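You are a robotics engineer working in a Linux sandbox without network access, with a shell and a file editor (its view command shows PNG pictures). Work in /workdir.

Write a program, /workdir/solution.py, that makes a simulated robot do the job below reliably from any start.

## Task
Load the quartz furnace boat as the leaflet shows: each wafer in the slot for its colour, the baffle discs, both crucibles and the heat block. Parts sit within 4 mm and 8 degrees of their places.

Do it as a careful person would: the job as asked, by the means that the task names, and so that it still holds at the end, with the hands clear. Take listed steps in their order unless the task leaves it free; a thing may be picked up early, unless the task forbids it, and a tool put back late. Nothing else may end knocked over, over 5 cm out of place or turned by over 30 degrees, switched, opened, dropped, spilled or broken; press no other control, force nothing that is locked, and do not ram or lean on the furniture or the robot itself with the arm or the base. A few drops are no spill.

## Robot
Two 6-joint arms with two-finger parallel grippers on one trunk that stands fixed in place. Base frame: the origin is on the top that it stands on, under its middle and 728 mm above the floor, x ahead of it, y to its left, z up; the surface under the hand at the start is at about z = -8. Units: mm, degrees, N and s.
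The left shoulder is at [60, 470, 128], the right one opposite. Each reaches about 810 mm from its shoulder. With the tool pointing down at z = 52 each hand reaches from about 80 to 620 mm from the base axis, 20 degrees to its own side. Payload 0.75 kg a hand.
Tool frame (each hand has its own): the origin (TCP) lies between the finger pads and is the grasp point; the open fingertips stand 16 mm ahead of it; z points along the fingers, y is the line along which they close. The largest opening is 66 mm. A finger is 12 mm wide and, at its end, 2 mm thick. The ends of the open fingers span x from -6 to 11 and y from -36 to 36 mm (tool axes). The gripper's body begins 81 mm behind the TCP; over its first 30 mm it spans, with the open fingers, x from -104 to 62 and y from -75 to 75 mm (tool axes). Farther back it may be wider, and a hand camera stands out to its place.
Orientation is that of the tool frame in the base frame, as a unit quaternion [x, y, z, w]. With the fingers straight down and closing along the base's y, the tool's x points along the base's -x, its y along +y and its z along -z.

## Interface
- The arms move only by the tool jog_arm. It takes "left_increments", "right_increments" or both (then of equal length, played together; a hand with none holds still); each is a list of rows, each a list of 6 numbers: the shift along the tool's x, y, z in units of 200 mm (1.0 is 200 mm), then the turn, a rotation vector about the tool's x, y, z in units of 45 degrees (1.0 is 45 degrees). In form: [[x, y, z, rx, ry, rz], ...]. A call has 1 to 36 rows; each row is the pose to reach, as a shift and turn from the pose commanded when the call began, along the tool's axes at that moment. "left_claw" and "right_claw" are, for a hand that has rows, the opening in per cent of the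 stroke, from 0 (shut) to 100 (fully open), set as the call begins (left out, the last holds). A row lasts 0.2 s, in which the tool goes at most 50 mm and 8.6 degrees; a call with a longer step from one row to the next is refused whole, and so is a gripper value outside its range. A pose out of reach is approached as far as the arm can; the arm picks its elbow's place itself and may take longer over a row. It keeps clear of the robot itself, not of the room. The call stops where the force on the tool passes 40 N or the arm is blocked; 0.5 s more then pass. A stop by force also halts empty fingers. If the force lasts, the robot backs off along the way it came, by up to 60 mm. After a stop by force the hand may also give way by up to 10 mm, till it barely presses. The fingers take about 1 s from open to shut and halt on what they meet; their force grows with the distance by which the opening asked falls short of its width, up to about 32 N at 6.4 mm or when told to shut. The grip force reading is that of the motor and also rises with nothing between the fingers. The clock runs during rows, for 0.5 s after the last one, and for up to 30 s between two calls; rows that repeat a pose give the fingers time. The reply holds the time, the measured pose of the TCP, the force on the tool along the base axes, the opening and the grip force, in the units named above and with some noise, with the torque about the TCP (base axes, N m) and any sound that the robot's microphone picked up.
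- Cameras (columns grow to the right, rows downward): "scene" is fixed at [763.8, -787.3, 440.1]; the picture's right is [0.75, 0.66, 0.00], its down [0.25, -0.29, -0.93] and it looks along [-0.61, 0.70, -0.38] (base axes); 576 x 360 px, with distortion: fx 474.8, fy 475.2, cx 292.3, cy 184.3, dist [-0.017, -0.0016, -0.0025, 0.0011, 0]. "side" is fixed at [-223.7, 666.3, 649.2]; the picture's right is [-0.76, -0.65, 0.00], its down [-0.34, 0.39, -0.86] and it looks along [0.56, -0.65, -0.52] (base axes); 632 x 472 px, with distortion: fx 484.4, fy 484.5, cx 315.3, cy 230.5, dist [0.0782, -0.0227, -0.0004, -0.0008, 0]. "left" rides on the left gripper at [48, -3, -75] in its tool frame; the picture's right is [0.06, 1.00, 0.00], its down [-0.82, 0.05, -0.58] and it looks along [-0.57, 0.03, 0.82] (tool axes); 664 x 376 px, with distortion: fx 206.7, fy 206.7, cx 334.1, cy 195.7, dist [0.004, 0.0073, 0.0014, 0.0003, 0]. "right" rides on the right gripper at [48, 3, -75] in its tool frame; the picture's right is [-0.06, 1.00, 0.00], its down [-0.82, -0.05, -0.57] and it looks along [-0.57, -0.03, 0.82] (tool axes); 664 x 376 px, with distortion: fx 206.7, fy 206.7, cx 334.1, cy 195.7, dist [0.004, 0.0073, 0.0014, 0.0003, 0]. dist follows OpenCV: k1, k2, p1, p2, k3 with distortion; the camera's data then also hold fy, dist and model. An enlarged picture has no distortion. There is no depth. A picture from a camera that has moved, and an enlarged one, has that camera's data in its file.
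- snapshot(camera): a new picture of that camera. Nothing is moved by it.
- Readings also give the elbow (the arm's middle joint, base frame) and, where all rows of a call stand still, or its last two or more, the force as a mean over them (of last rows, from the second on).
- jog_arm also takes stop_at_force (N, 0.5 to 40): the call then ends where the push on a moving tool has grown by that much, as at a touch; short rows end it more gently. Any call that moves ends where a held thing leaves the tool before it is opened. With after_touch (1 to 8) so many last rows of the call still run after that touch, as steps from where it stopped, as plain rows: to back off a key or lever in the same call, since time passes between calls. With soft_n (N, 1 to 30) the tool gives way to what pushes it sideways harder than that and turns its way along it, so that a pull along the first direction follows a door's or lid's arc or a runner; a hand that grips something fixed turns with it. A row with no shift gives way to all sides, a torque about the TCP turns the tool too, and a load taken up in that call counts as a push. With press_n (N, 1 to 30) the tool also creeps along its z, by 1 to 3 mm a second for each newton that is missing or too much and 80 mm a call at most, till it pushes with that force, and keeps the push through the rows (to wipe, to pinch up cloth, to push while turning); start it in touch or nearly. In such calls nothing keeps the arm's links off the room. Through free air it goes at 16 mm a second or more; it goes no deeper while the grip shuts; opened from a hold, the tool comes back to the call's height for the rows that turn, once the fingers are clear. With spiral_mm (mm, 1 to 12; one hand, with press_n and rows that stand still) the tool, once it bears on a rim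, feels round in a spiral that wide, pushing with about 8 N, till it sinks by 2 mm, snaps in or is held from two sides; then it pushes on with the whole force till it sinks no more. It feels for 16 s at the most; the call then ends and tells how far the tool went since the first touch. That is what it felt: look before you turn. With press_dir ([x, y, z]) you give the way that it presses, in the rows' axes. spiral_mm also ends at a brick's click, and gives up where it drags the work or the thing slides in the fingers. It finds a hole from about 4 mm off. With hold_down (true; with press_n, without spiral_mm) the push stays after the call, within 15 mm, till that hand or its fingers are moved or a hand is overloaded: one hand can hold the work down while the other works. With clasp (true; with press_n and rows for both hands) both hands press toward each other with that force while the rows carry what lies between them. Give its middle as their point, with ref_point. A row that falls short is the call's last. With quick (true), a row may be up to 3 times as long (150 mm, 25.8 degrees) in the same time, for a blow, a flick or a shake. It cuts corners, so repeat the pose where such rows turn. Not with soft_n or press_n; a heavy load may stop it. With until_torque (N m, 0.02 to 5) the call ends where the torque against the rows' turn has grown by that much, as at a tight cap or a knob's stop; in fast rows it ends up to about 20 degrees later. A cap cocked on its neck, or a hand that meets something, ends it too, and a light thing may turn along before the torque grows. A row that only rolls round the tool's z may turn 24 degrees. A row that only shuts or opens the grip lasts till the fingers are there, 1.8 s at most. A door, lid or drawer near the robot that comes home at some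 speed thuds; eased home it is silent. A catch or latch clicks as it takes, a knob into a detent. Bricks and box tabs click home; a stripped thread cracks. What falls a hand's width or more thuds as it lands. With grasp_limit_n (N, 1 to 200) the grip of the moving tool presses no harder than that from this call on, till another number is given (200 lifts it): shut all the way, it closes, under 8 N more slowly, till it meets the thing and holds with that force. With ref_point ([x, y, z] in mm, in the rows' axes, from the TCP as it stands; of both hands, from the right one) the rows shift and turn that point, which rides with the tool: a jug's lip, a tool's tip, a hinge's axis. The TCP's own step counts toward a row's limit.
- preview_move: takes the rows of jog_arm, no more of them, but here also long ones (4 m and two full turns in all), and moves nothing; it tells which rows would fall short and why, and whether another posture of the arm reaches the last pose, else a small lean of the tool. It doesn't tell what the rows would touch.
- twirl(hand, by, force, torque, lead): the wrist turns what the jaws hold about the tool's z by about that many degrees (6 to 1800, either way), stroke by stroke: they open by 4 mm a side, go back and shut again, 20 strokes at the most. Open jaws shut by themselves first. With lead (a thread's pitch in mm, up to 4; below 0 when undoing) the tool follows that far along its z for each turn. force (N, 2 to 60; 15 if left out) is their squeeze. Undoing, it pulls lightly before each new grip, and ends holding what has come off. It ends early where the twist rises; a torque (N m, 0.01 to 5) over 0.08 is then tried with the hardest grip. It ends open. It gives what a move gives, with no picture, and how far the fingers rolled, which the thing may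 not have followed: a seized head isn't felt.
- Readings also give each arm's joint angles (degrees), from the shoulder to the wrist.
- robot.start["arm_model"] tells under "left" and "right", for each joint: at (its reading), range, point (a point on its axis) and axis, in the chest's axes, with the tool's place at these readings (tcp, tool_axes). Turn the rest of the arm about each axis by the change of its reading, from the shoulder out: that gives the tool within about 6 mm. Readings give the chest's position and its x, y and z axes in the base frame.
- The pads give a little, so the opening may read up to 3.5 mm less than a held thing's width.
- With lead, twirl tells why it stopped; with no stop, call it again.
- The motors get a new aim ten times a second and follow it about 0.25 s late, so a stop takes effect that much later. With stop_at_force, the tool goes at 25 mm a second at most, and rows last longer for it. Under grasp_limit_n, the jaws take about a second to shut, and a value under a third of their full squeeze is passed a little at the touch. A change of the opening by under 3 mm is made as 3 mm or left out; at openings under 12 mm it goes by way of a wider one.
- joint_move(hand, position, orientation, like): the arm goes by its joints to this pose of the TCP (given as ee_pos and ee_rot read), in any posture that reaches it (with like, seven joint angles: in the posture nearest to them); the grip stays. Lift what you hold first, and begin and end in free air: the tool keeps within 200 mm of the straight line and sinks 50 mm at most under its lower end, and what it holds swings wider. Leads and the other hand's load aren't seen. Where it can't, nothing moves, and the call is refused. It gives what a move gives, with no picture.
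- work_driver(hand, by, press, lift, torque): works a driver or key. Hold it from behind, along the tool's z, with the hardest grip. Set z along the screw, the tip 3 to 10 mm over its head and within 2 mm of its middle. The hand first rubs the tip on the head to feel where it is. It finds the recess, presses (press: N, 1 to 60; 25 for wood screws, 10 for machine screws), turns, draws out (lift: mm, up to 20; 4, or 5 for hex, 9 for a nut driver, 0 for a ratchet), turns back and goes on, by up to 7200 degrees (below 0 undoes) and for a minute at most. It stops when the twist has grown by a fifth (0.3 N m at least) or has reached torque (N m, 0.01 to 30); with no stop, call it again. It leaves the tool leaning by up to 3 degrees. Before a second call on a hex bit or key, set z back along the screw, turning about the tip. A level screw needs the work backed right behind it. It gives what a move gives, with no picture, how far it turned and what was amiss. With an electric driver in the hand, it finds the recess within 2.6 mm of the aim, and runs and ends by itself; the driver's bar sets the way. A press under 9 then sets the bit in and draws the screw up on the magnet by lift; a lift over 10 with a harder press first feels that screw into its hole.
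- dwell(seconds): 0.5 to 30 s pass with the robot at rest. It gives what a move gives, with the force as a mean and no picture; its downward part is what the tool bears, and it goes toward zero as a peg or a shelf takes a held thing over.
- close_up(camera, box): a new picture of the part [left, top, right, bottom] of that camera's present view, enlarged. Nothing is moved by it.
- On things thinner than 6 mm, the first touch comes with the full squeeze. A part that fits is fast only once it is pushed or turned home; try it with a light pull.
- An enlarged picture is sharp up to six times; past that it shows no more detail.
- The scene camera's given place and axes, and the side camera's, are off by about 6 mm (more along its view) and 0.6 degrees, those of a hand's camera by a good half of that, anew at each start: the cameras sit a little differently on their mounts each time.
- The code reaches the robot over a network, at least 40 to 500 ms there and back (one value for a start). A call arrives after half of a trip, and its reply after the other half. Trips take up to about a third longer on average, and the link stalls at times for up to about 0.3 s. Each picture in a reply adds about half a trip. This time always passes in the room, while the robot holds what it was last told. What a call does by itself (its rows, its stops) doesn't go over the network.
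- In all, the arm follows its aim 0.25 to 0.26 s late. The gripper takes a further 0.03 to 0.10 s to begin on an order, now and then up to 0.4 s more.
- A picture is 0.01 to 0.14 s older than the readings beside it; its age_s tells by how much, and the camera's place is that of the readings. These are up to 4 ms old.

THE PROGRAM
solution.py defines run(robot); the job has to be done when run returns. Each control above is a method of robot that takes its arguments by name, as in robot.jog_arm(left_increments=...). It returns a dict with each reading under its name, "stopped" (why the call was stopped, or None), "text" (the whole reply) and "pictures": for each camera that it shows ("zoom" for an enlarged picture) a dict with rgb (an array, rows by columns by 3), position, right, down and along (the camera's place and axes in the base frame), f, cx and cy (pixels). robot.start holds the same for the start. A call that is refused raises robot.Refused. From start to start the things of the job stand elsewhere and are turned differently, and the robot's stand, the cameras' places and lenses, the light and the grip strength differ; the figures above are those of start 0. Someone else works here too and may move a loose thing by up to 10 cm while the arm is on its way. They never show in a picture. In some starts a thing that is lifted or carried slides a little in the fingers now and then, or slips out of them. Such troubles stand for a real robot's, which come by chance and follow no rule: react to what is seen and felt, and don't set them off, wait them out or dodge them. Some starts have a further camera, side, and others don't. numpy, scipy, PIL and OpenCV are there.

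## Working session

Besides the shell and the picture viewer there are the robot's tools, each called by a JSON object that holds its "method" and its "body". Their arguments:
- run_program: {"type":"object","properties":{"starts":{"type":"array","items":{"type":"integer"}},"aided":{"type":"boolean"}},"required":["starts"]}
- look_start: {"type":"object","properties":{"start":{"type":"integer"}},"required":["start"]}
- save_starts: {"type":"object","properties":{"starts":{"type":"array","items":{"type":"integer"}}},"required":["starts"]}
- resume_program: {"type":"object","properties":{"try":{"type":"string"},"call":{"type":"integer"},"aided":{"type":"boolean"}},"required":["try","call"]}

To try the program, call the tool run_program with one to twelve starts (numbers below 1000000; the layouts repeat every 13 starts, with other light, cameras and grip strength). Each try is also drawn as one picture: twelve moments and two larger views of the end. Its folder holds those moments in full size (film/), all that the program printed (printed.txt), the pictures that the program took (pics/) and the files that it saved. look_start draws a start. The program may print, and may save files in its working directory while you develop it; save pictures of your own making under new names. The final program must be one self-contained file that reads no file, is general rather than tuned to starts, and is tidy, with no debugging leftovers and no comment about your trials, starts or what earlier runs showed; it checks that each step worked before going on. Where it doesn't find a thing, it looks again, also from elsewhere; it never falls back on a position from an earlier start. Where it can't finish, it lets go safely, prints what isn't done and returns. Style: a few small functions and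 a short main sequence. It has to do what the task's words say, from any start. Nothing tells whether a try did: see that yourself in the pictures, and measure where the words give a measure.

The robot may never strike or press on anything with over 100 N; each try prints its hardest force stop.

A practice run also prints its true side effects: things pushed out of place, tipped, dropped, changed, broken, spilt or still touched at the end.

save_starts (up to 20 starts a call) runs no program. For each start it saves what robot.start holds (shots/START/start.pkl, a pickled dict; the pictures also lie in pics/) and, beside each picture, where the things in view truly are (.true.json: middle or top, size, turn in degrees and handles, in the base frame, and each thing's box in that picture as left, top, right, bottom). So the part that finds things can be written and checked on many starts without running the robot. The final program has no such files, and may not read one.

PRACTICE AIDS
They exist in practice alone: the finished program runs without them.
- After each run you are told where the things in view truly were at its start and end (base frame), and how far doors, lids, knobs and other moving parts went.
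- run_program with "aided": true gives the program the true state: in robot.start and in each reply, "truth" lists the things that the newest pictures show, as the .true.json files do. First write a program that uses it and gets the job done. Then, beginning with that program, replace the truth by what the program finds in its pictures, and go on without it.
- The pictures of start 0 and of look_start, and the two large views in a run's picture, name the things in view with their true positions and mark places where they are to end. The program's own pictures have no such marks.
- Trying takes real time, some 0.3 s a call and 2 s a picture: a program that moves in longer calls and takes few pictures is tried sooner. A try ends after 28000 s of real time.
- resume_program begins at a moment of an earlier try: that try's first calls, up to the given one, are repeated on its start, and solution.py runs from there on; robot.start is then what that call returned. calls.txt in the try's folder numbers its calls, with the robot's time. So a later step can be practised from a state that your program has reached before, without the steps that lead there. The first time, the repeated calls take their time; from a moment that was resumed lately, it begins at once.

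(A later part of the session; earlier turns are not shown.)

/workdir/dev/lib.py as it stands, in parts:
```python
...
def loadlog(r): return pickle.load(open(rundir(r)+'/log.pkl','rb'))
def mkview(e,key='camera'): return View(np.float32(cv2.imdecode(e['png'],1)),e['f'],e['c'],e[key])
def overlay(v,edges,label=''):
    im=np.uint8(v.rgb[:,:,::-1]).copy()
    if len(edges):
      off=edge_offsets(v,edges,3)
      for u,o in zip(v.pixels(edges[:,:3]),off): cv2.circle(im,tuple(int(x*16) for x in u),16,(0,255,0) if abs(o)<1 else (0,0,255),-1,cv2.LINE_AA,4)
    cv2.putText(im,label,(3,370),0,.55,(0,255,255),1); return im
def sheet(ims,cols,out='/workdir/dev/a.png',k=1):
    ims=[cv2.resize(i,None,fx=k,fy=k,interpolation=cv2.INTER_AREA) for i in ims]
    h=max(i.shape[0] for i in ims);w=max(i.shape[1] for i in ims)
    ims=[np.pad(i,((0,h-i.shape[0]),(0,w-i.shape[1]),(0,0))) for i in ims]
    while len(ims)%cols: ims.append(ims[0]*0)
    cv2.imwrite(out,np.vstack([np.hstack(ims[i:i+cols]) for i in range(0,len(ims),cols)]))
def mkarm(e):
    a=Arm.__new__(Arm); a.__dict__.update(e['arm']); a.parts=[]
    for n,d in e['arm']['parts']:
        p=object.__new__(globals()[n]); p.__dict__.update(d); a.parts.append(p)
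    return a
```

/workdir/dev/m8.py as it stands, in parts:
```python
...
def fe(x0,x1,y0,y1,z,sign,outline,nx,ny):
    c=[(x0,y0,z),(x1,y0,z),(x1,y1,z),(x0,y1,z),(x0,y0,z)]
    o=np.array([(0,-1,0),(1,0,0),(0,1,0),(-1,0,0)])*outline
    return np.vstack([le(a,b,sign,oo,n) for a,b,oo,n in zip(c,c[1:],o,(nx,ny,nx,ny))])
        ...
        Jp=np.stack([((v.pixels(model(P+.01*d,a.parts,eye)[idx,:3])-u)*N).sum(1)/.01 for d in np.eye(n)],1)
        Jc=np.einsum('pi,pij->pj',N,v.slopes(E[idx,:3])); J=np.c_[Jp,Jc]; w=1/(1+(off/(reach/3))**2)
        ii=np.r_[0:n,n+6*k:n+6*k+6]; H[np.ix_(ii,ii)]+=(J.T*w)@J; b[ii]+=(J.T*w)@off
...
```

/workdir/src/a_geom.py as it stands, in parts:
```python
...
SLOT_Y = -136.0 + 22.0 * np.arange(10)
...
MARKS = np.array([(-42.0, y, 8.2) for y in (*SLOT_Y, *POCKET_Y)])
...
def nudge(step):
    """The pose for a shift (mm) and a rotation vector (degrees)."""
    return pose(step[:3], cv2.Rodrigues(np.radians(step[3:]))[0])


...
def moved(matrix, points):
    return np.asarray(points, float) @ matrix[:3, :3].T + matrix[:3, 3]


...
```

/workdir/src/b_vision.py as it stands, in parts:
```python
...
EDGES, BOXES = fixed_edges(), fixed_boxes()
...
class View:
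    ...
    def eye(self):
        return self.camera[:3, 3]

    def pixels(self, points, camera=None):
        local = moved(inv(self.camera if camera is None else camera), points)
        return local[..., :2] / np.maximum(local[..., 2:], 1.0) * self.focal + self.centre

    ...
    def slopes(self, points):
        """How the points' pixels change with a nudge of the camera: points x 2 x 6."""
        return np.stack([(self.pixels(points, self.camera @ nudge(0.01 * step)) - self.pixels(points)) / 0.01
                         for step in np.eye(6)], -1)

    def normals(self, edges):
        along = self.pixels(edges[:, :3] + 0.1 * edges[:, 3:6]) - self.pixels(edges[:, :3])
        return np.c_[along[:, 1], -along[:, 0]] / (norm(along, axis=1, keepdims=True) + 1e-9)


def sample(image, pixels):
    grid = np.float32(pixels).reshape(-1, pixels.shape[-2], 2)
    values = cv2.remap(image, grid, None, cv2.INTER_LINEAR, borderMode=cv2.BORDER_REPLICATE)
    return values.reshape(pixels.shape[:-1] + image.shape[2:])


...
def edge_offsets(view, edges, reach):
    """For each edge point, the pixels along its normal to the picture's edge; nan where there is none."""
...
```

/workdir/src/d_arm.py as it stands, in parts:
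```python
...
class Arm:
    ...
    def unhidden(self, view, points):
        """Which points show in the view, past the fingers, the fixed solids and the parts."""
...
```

View /workdir/dev/a.png

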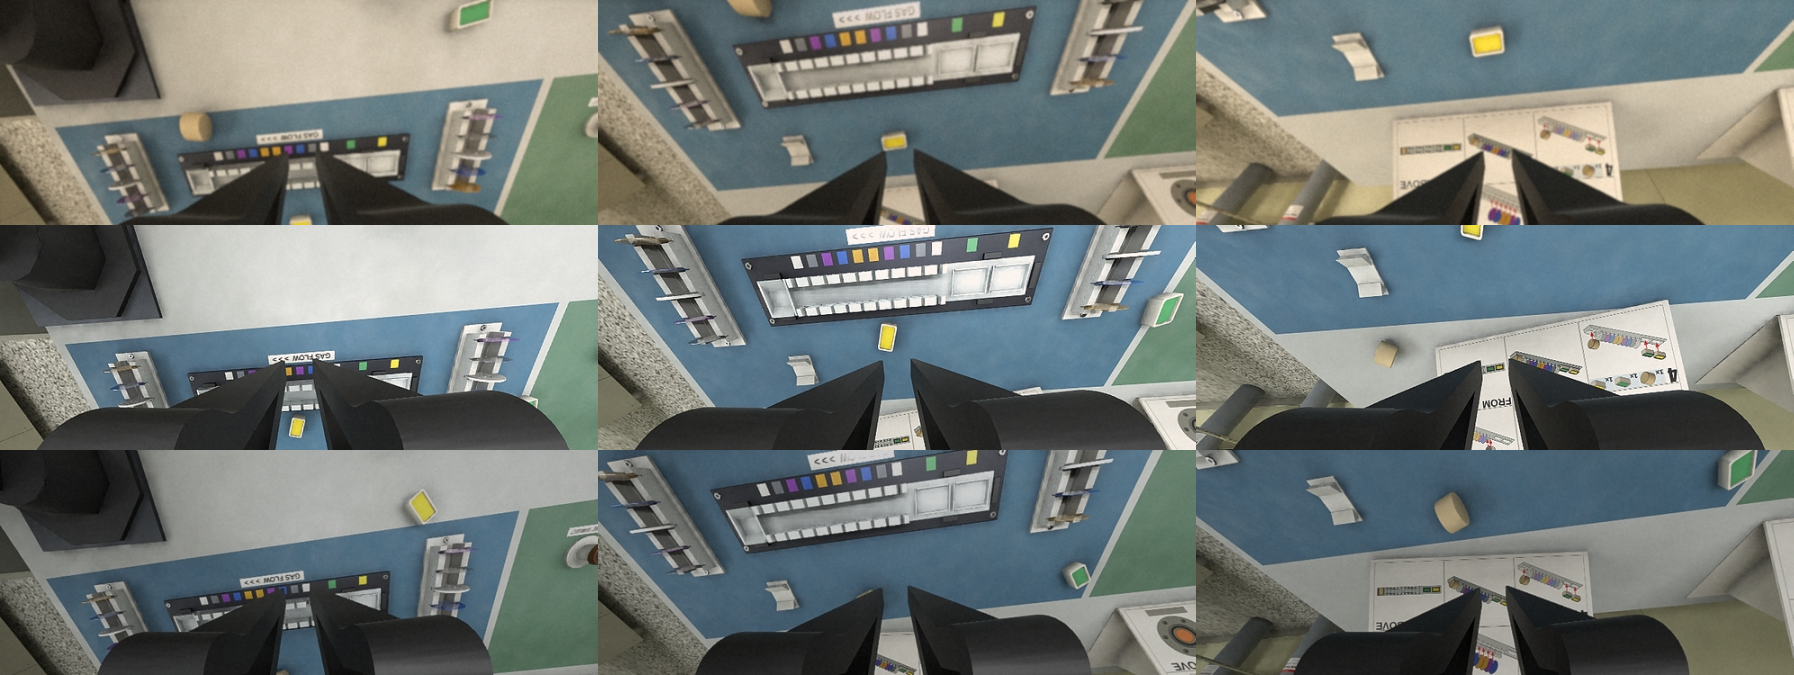

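View /workdir/dev/b.png

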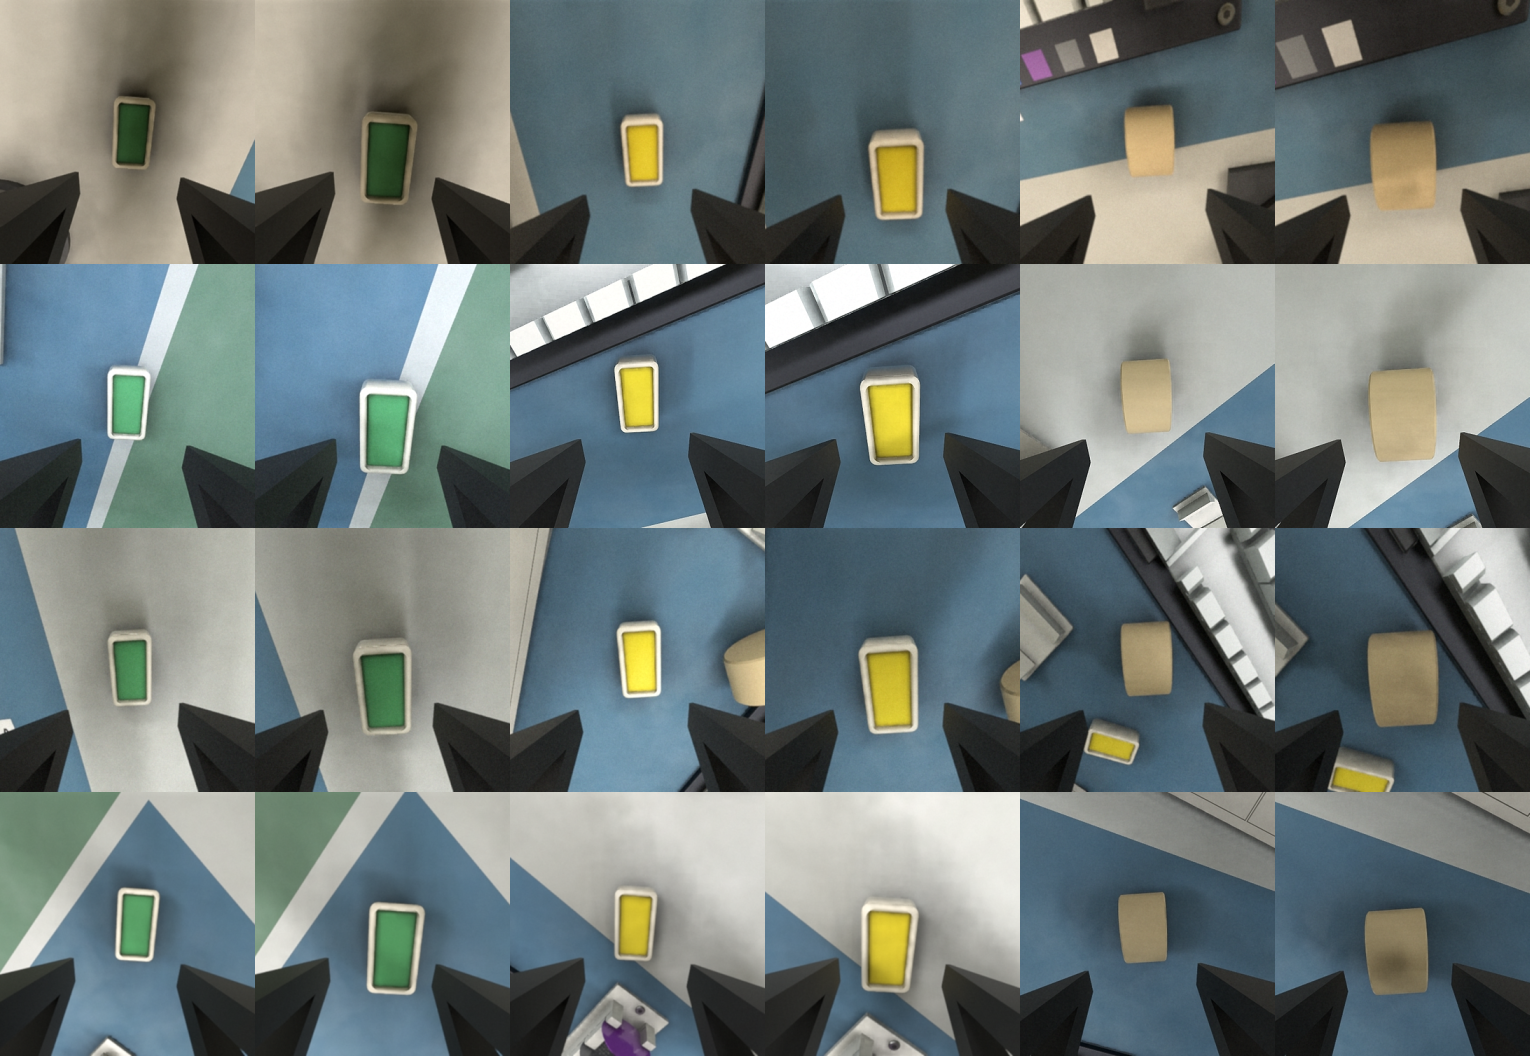

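```bash
cd /workdir && cat > /tmp/d.py <<'EOF'
exec(open('/workdir/dev/lib.py').read())
def hs(c):
    h=cv2.cvtColor(np.float32(c).reshape(1,1,3),cv2.COLOR_RGB2HSV)[0,0]; return '%3d/%.2f/%.2f'%tuple(h)
ims=[]
for s in (0,1,3,5,7,8,10,12):
    L=loadlog('011_start%d'%s); W={}; out=[]
    for e in L:
        v=mkview(e) if e['kind']!='match' else None
        if e['kind']=='boat':
            w=np.median(sample(v.rgb,v.pixels([(x,y,13) for y in SLOT_Y for x in (2,4,6)])),0); W[e['arm']['side']]=w
            m=sample(cv2.blur(v.rgb,(3,3)),v.pixels(MARKS))/w
            if e['arm']['side']=='right': print(s,w,'marks',*[hs(m[i]) for i in (0,1,2,3,4,10,11)])
        if e['kind'] in('hover',):
            p=[p for p in mkarm(e).parts if p.name==e['part']][0]
            c=sample(cv2.blur(v.rgb,(9,9)),v.pixels(moved(p.at,p.patch).mean(0)[None]))[0]/W[e['arm']['side']]
            out.append(p.name[:3]+' '+hs(c))
            if s in(0,5,7,12):
                h=cv2.cvtColor(cv2.GaussianBlur(v.rgb,(0,0),1)/W[e['arm']['side']],cv2.COLOR_RGB2HSV)[60:300,200:464]
                ims.append(cv2.applyColorMap(np.uint8(np.clip(h[...,1]*400,0,255)),cv2.COLORMAP_JET))
    print('     ',*out)
for s in (0,5):
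    ims+=[cv2.resize(np.uint8(mkview(e).rgb[:,120:544,::-1]),(264,240)) for e in loadlog('011_start%d'%s) if e['kind']=='rack'][:3]
sheet(ims,6,k=.9)
EOF
python3 /tmp/d.py
```

```text
0 [176.91 169.89 153.02] marks 357/0.02/1.37 233/0.04/0.83 282/0.53/1.04 224/0.61/1.16  40/0.69/1.31 132/0.37/1.13  59/0.57/1.44
      oxi 118/0.45/0.36 sul  52/0.77/1.28 hea  36/0.31/1.20
1 [210.9  210.87 204.16] marks 237/0.02/1.23 222/0.03/0.78 281/0.50/0.93 223/0.60/1.08  41/0.69/1.20 130/0.32/1.12  59/0.43/1.21
      oxi 129/0.42/0.83 sul  54/0.75/1.20 hea  39/0.30/1.20
3 [190.98 188.5  180.51] marks 344/0.01/1.33 236/0.04/0.80 282/0.51/1.03 223/0.57/1.19  41/0.62/1.28 131/0.36/1.08  60/0.52/1.34
      oxi 129/0.43/0.80 sul  58/0.67/1.20 hea  37/0.33/1.09
5 [175.42 181.68 181.13] marks  15/0.05/1.38 222/0.05/0.81 282/0.53/1.02 223/0.61/1.16  39/0.66/1.30 133/0.37/1.15  55/0.58/1.45
      oxi 133/0.41/0.92 sul  51/0.75/1.36 hea  36/0.32/1.14
7 [158.2  162.1  158.82] marks  18/0.04/1.40 212/0.04/0.83 281/0.53/1.06 223/0.60/1.20  40/0.64/1.36 133/0.36/1.16  54/0.57/1.50
      oxi 129/0.44/0.83 sul  53/0.72/1.61 hea  37/0.33/1.06
8 [177.57 172.82 166.57] marks  14/0.04/1.39 228/0.04/0.79 282/0.53/1.00 224/0.60/1.14  39/0.67/1.30 131/0.36/1.11  59/0.63/1.43
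      oxi 129/0.43/0.83 sul  50/0.77/1.16 hea  36/0.34/1.00
10 [124.67 129.3  128.27] marks  10/0.04/1.40 221/0.06/0.80 281/0.55/1.02 223/0.63/1.15  39/0.71/1.30 132/0.35/1.16  52/0.58/1.56
      oxi 130/0.43/0.78 sul  51/0.76/1.06 hea  36/0.33/1.17
12 [192.87 189.73 179.76] marks 217/0.03/1.37 222/0.05/0.83 282/0.54/1.04 223/0.61/1.18  41/0.68/1.31 130/0.36/1.23  63/0.33/1.34
      oxi 131/0.43/0.90 sul  59/0.70/1.32 hea  37/0.31/1.16
```

View /workdir/dev/a.png

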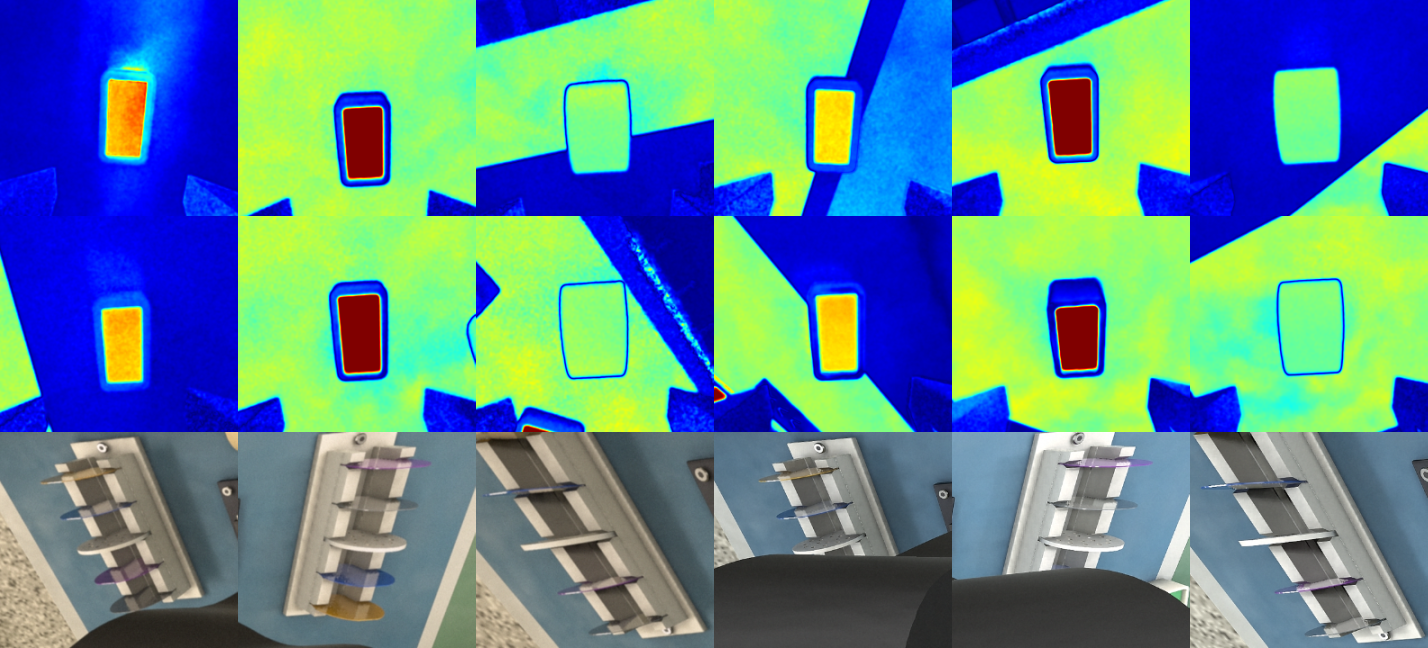

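```bash
cd /workdir && cat > /tmp/d.py <<'EOF'
exec(open('/workdir/dev/lib.py').read())
ims=[]
for s,n in ((5,'sul'),(10,'oxi'),(12,'sul'),(7,'sul')):
    e=[e for e in loadlog('011_start%d'%s) if e['kind']=='near' and e['part'][:3]==n][0]; v=mkview(e)
    p=[p for p in mkarm(e).parts if p.name==e['part']][0]
    x,y=np.mgrid[-30:30:.1,-20:20:.1]; im=sample(v.rgb,v.pixels(moved(p.at,np.dstack([x,y,0*x+11]))))
    print(moved(inv(p.at),v.eye))
    for prof,o in ((im[:,170:230].mean(1),-30),(im[270:330].mean(0),-20)):
        g=norm(prof[4:]-prof[:-4],axis=1); pk=[i for i in range(3,len(g)-3) if g[i]==g[i-3:i+4].max() and g[i]>14]
        print('   ',[(round(o+(i+2)*.1,1),int(g[i])) for i in pk])
    ims.append(np.uint8(im[:,:,::-1]))
sheet(ims,4,k=.7)
EOF
python3 /tmp/d.py
```

```text
[-51.16   3.35 118.6 ]
    [(-27.2, 28), (-23.7, 17), (-23.0, 40), (-22.4, 44), (-21.8, 47), (-20.1, 100), (-19.3, 31), (-18.7, 21), (15.5, 38), (16.3, 22), (18.3, 38), (20.7, 116)]
    [(-12.3, 216), (-9.8, 44), (-9.0, 107), (-8.3, 51), (-7.3, 17), (9.6, 63), (10.3, 193), (11.0, 33), (12.6, 33), (13.5, 164)]
[ 19.12   3.06 131.42]
    [(-23.1, 81), (-20.8, 54), (-18.5, 16), (16.1, 28), (17.1, 125), (20.1, 104)]
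    [(-18.3, 90), (-15.0, 72), (-14.0, 20), (3.1, 24), (4.1, 96), (7.2, 93)]
[-79.9   -0.05 101.88]
    [(-23.7, 17), (-22.0, 18), (-21.0, 45), (13.5, 38), (16.9, 28), (19.6, 110), (20.6, 17)]
    [(-12.0, 160), (-11.1, 15), (-9.5, 38), (-8.7, 98), (-7.9, 43), (9.7, 44), (10.4, 97), (11.1, 45), (13.7, 150)]
[-42.94   4.93 120.95]
    [(-26.0, 49), (-24.9, 26), (-23.1, 23), (-20.1, 81), (-19.3, 32), (15.3, 30), (16.4, 30), (17.9, 26), (20.0, 83)]
    [(-11.1, 82), (-7.9, 65), (-6.9, 32), (10.5, 41), (11.3, 66), (14.3, 90)]
```

View /workdir/dev/a.png

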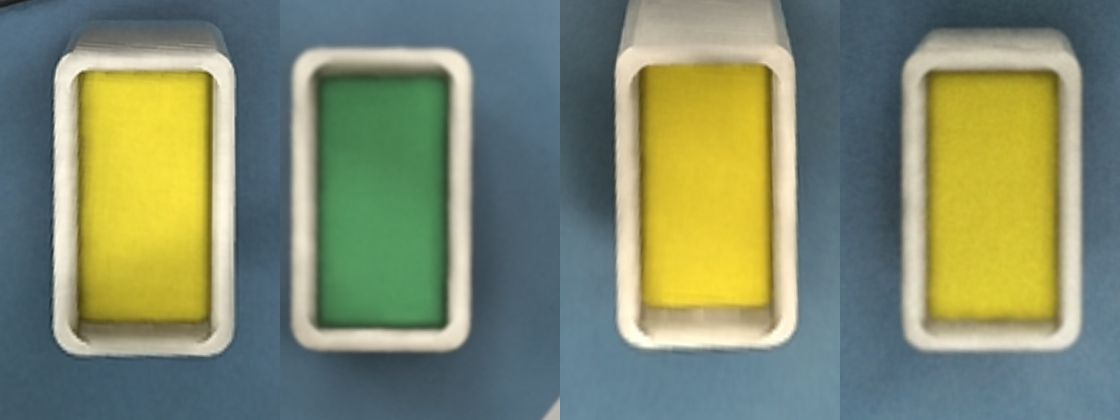

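```bash
cd /workdir && cat > /tmp/d.py <<'EOF'
exec(open('/workdir/dev/lib.py').read())
ims=[]
for s,n in ((0,'oxi'),(0,'sul'),(7,'oxi'),(10,'sul'),(12,'sul'),(7,'hea')):
    L=loadlog('011_start%d'%s); i=[i for i,e in enumerate(L) if e['kind']=='seat' and e['part'][:3]==n][0]-1
    ims.append(overlay(mkview(L[i]),np.float64(L[i]['edges']),'%d %s %.2f'%(s,n,L[i]['fit']))[:,90:574])
sheet(ims,3)
EOF
python3 /tmp/d.py
```

```text
(no output)
```

View /workdir/dev/a.png

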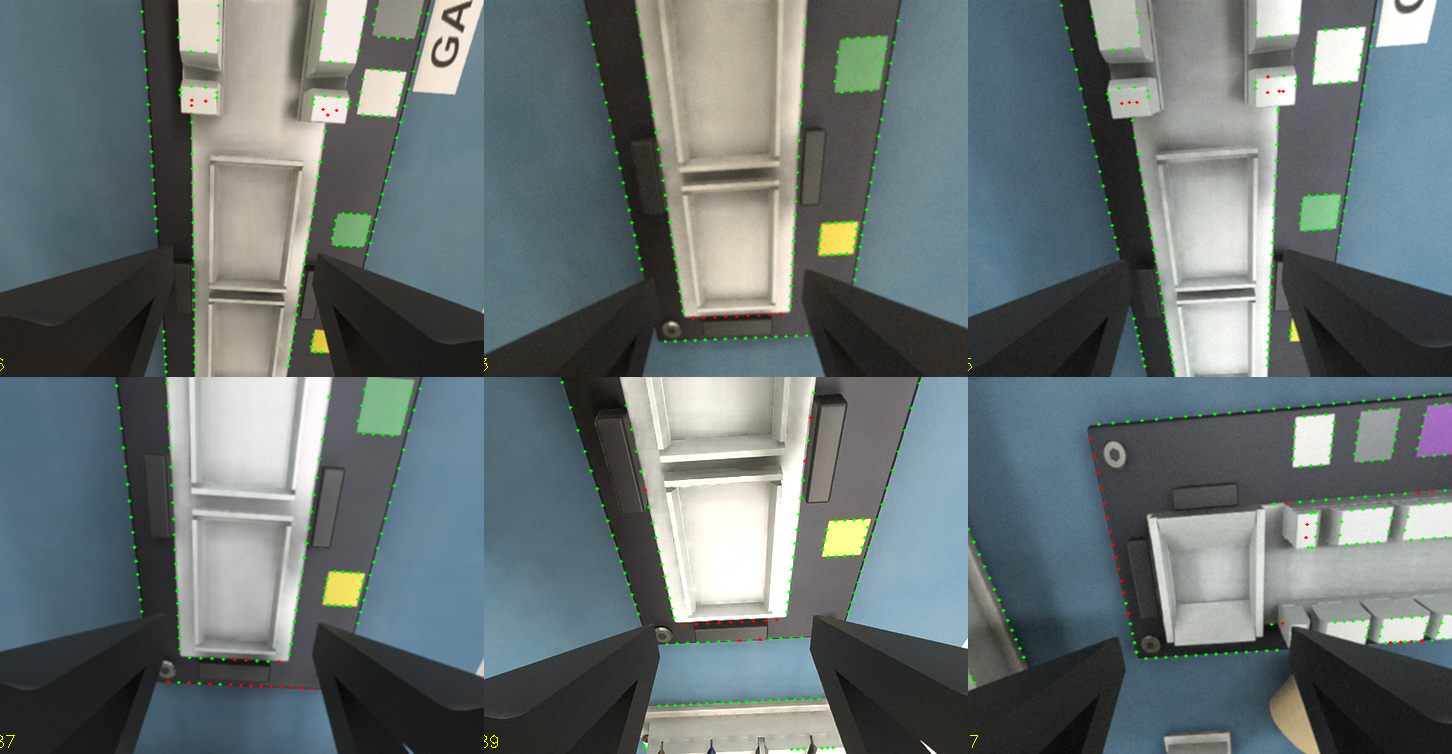

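```bash
cd /workdir && cat > dev/m9.py <<'EOF'
src=open('/workdir/dev/m8.py').read(); exec(src[:src.index('BOATE=')])
names='px0 px1 py pz0 pz1 bx by bz top xin xout gap gapw end mx mw mh p0 p1'.split()
P=np.array([-51.8,39.6,214.1,.5,7.7,23.6,197.7,13,38,13.5,23.6,2.5,3.7,10.6,-42,7.1,6.65,110,166],float)
RE=EDGES[abs(EDGES[:,1])>230]
def model(P):
    px0,px1,py,pz0,pz1,bx,by,bz,top,xin,xout,gap,gapw,end,mx,mw,mh,p0,p1=P
    out=[RE]+[fe(mx-mw,mx+mw,y-mh,y+mh,8.2,1,False,4,4) for y in (*SLOT_Y,p0,p1)]
    out+=[fe(px0,px1,-py,py,pz0,-1,False,18,85),fe(px0,px1,-py,py,pz1,-1,True,18,85),fe(-bx,bx,-by,by,8.1,1,False,9,80),fe(-bx,bx,-by,by,bz,1,True,9,80)]
    g=[gapw]+[gap]*8+[gapw]; s=[SLOT_Y[0]-end,*(SLOT_Y+g)]; e=[*(SLOT_Y-g),SLOT_Y[-1]+end]
    for a,b,n in zip(s,e,[2]+[4]*9+[2]): out+=[fe(-xout,-xin,a,b,top,1,False,3,n),fe(xin,xout,a,b,top,1,False,3,n)]
    return np.vstack(out)
views=[]
for s in (0,1,3,5,7,8,10,12):
    for e in loadlog('011_start%d'%s):
        if e['kind'] in('seat','boat'): views.append((mkview(e),mkarm(e),e))
for it,reach in enumerate((4,3,3,2,2)):
    n=len(P); H=np.zeros((n+6*len(views),)*2); b=np.zeros(len(H)); fits=[]; E=model(P); D=[model(P+.01*d) for d in np.eye(n)]
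    for k,(v,a,_) in enumerate(views):
        vis=((v.eye-E[:,:3])*E[:,7:]).sum(1)<=0; vis[vis]=a.unhidden(v,E[vis,:3]+[0,0,.6])
        off=edge_offsets(v,E[vis],reach); ok=np.isfinite(off); idx=np.nonzero(vis)[0][ok]; fits.append(np.mean(abs(off)<1)); off=off[ok]
        N=v.normals(E[idx]); u=v.pixels(E[idx,:3])
        Jp=np.stack([((v.pixels(d[idx,:3])-u)*N).sum(1)/.01 for d in D],1)
        Jc=np.einsum('pi,pij->pj',N,v.slopes(E[idx,:3])); J=np.c_[Jp,Jc]; w=1/(1+(off/(reach/3))**2)
        ii=np.r_[0:n,n+6*k:n+6*k+6]; H[np.ix_(ii,ii)]+=(J.T*w)@J; b[ii]+=(J.T*w)@off
    d=np.linalg.solve(H+np.eye(len(H))*.05,b); P=P+d[:n]
    for k,(v,a,_) in enumerate(views): v.camera=v.camera@nudge(d[n+6*k:n+6*k+6])
print(np.mean(fits).round(3),dict(zip(names,P.round(2).tolist())))
ims=[]
for v,a,e in views:
    if e.get('part','')[:3] in('oxi','sul') and len(ims)<8:
        y0=110 if e['part'][0]=='o' else 166
        x,y=np.mgrid[-22:22:.125,-32:32:.125]; im=np.uint8(sample(v.rgb,v.pixels(np.dstack([x,y+y0,0*x+18.5])))[:,:,::-1]).copy()
        for sx in(-1,1):
            for t in (-10,0,10): cv2.circle(im,(int((32+sx*23.5)*8),int((22+t)*8)),2,(0,0,255),-1); cv2.circle(im,(int((32+t)*8),int((22+sx*14.5)*8)),2,(0,0,255),-1)
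        ims.append(im)
sheet(ims,4,k=.75)
EOF
python3 dev/m9.py
```

```text
0.972 {'px0': -52.0, 'px1': 39.88, 'py': 215.02, 'pz0': 2.05, 'pz1': 6.71, 'bx': 23.91, 'by': 197.42, 'bz': 11.34, 'top': 37.74, 'xin': 13.52, 'xout': 23.61, 'gap': 2.44, 'gapw': 3.82, 'end': 10.07, 'mx': -42.04, 'mw': 7.13, 'mh': 6.63, 'p0': 109.99, 'p1': 165.96}
```

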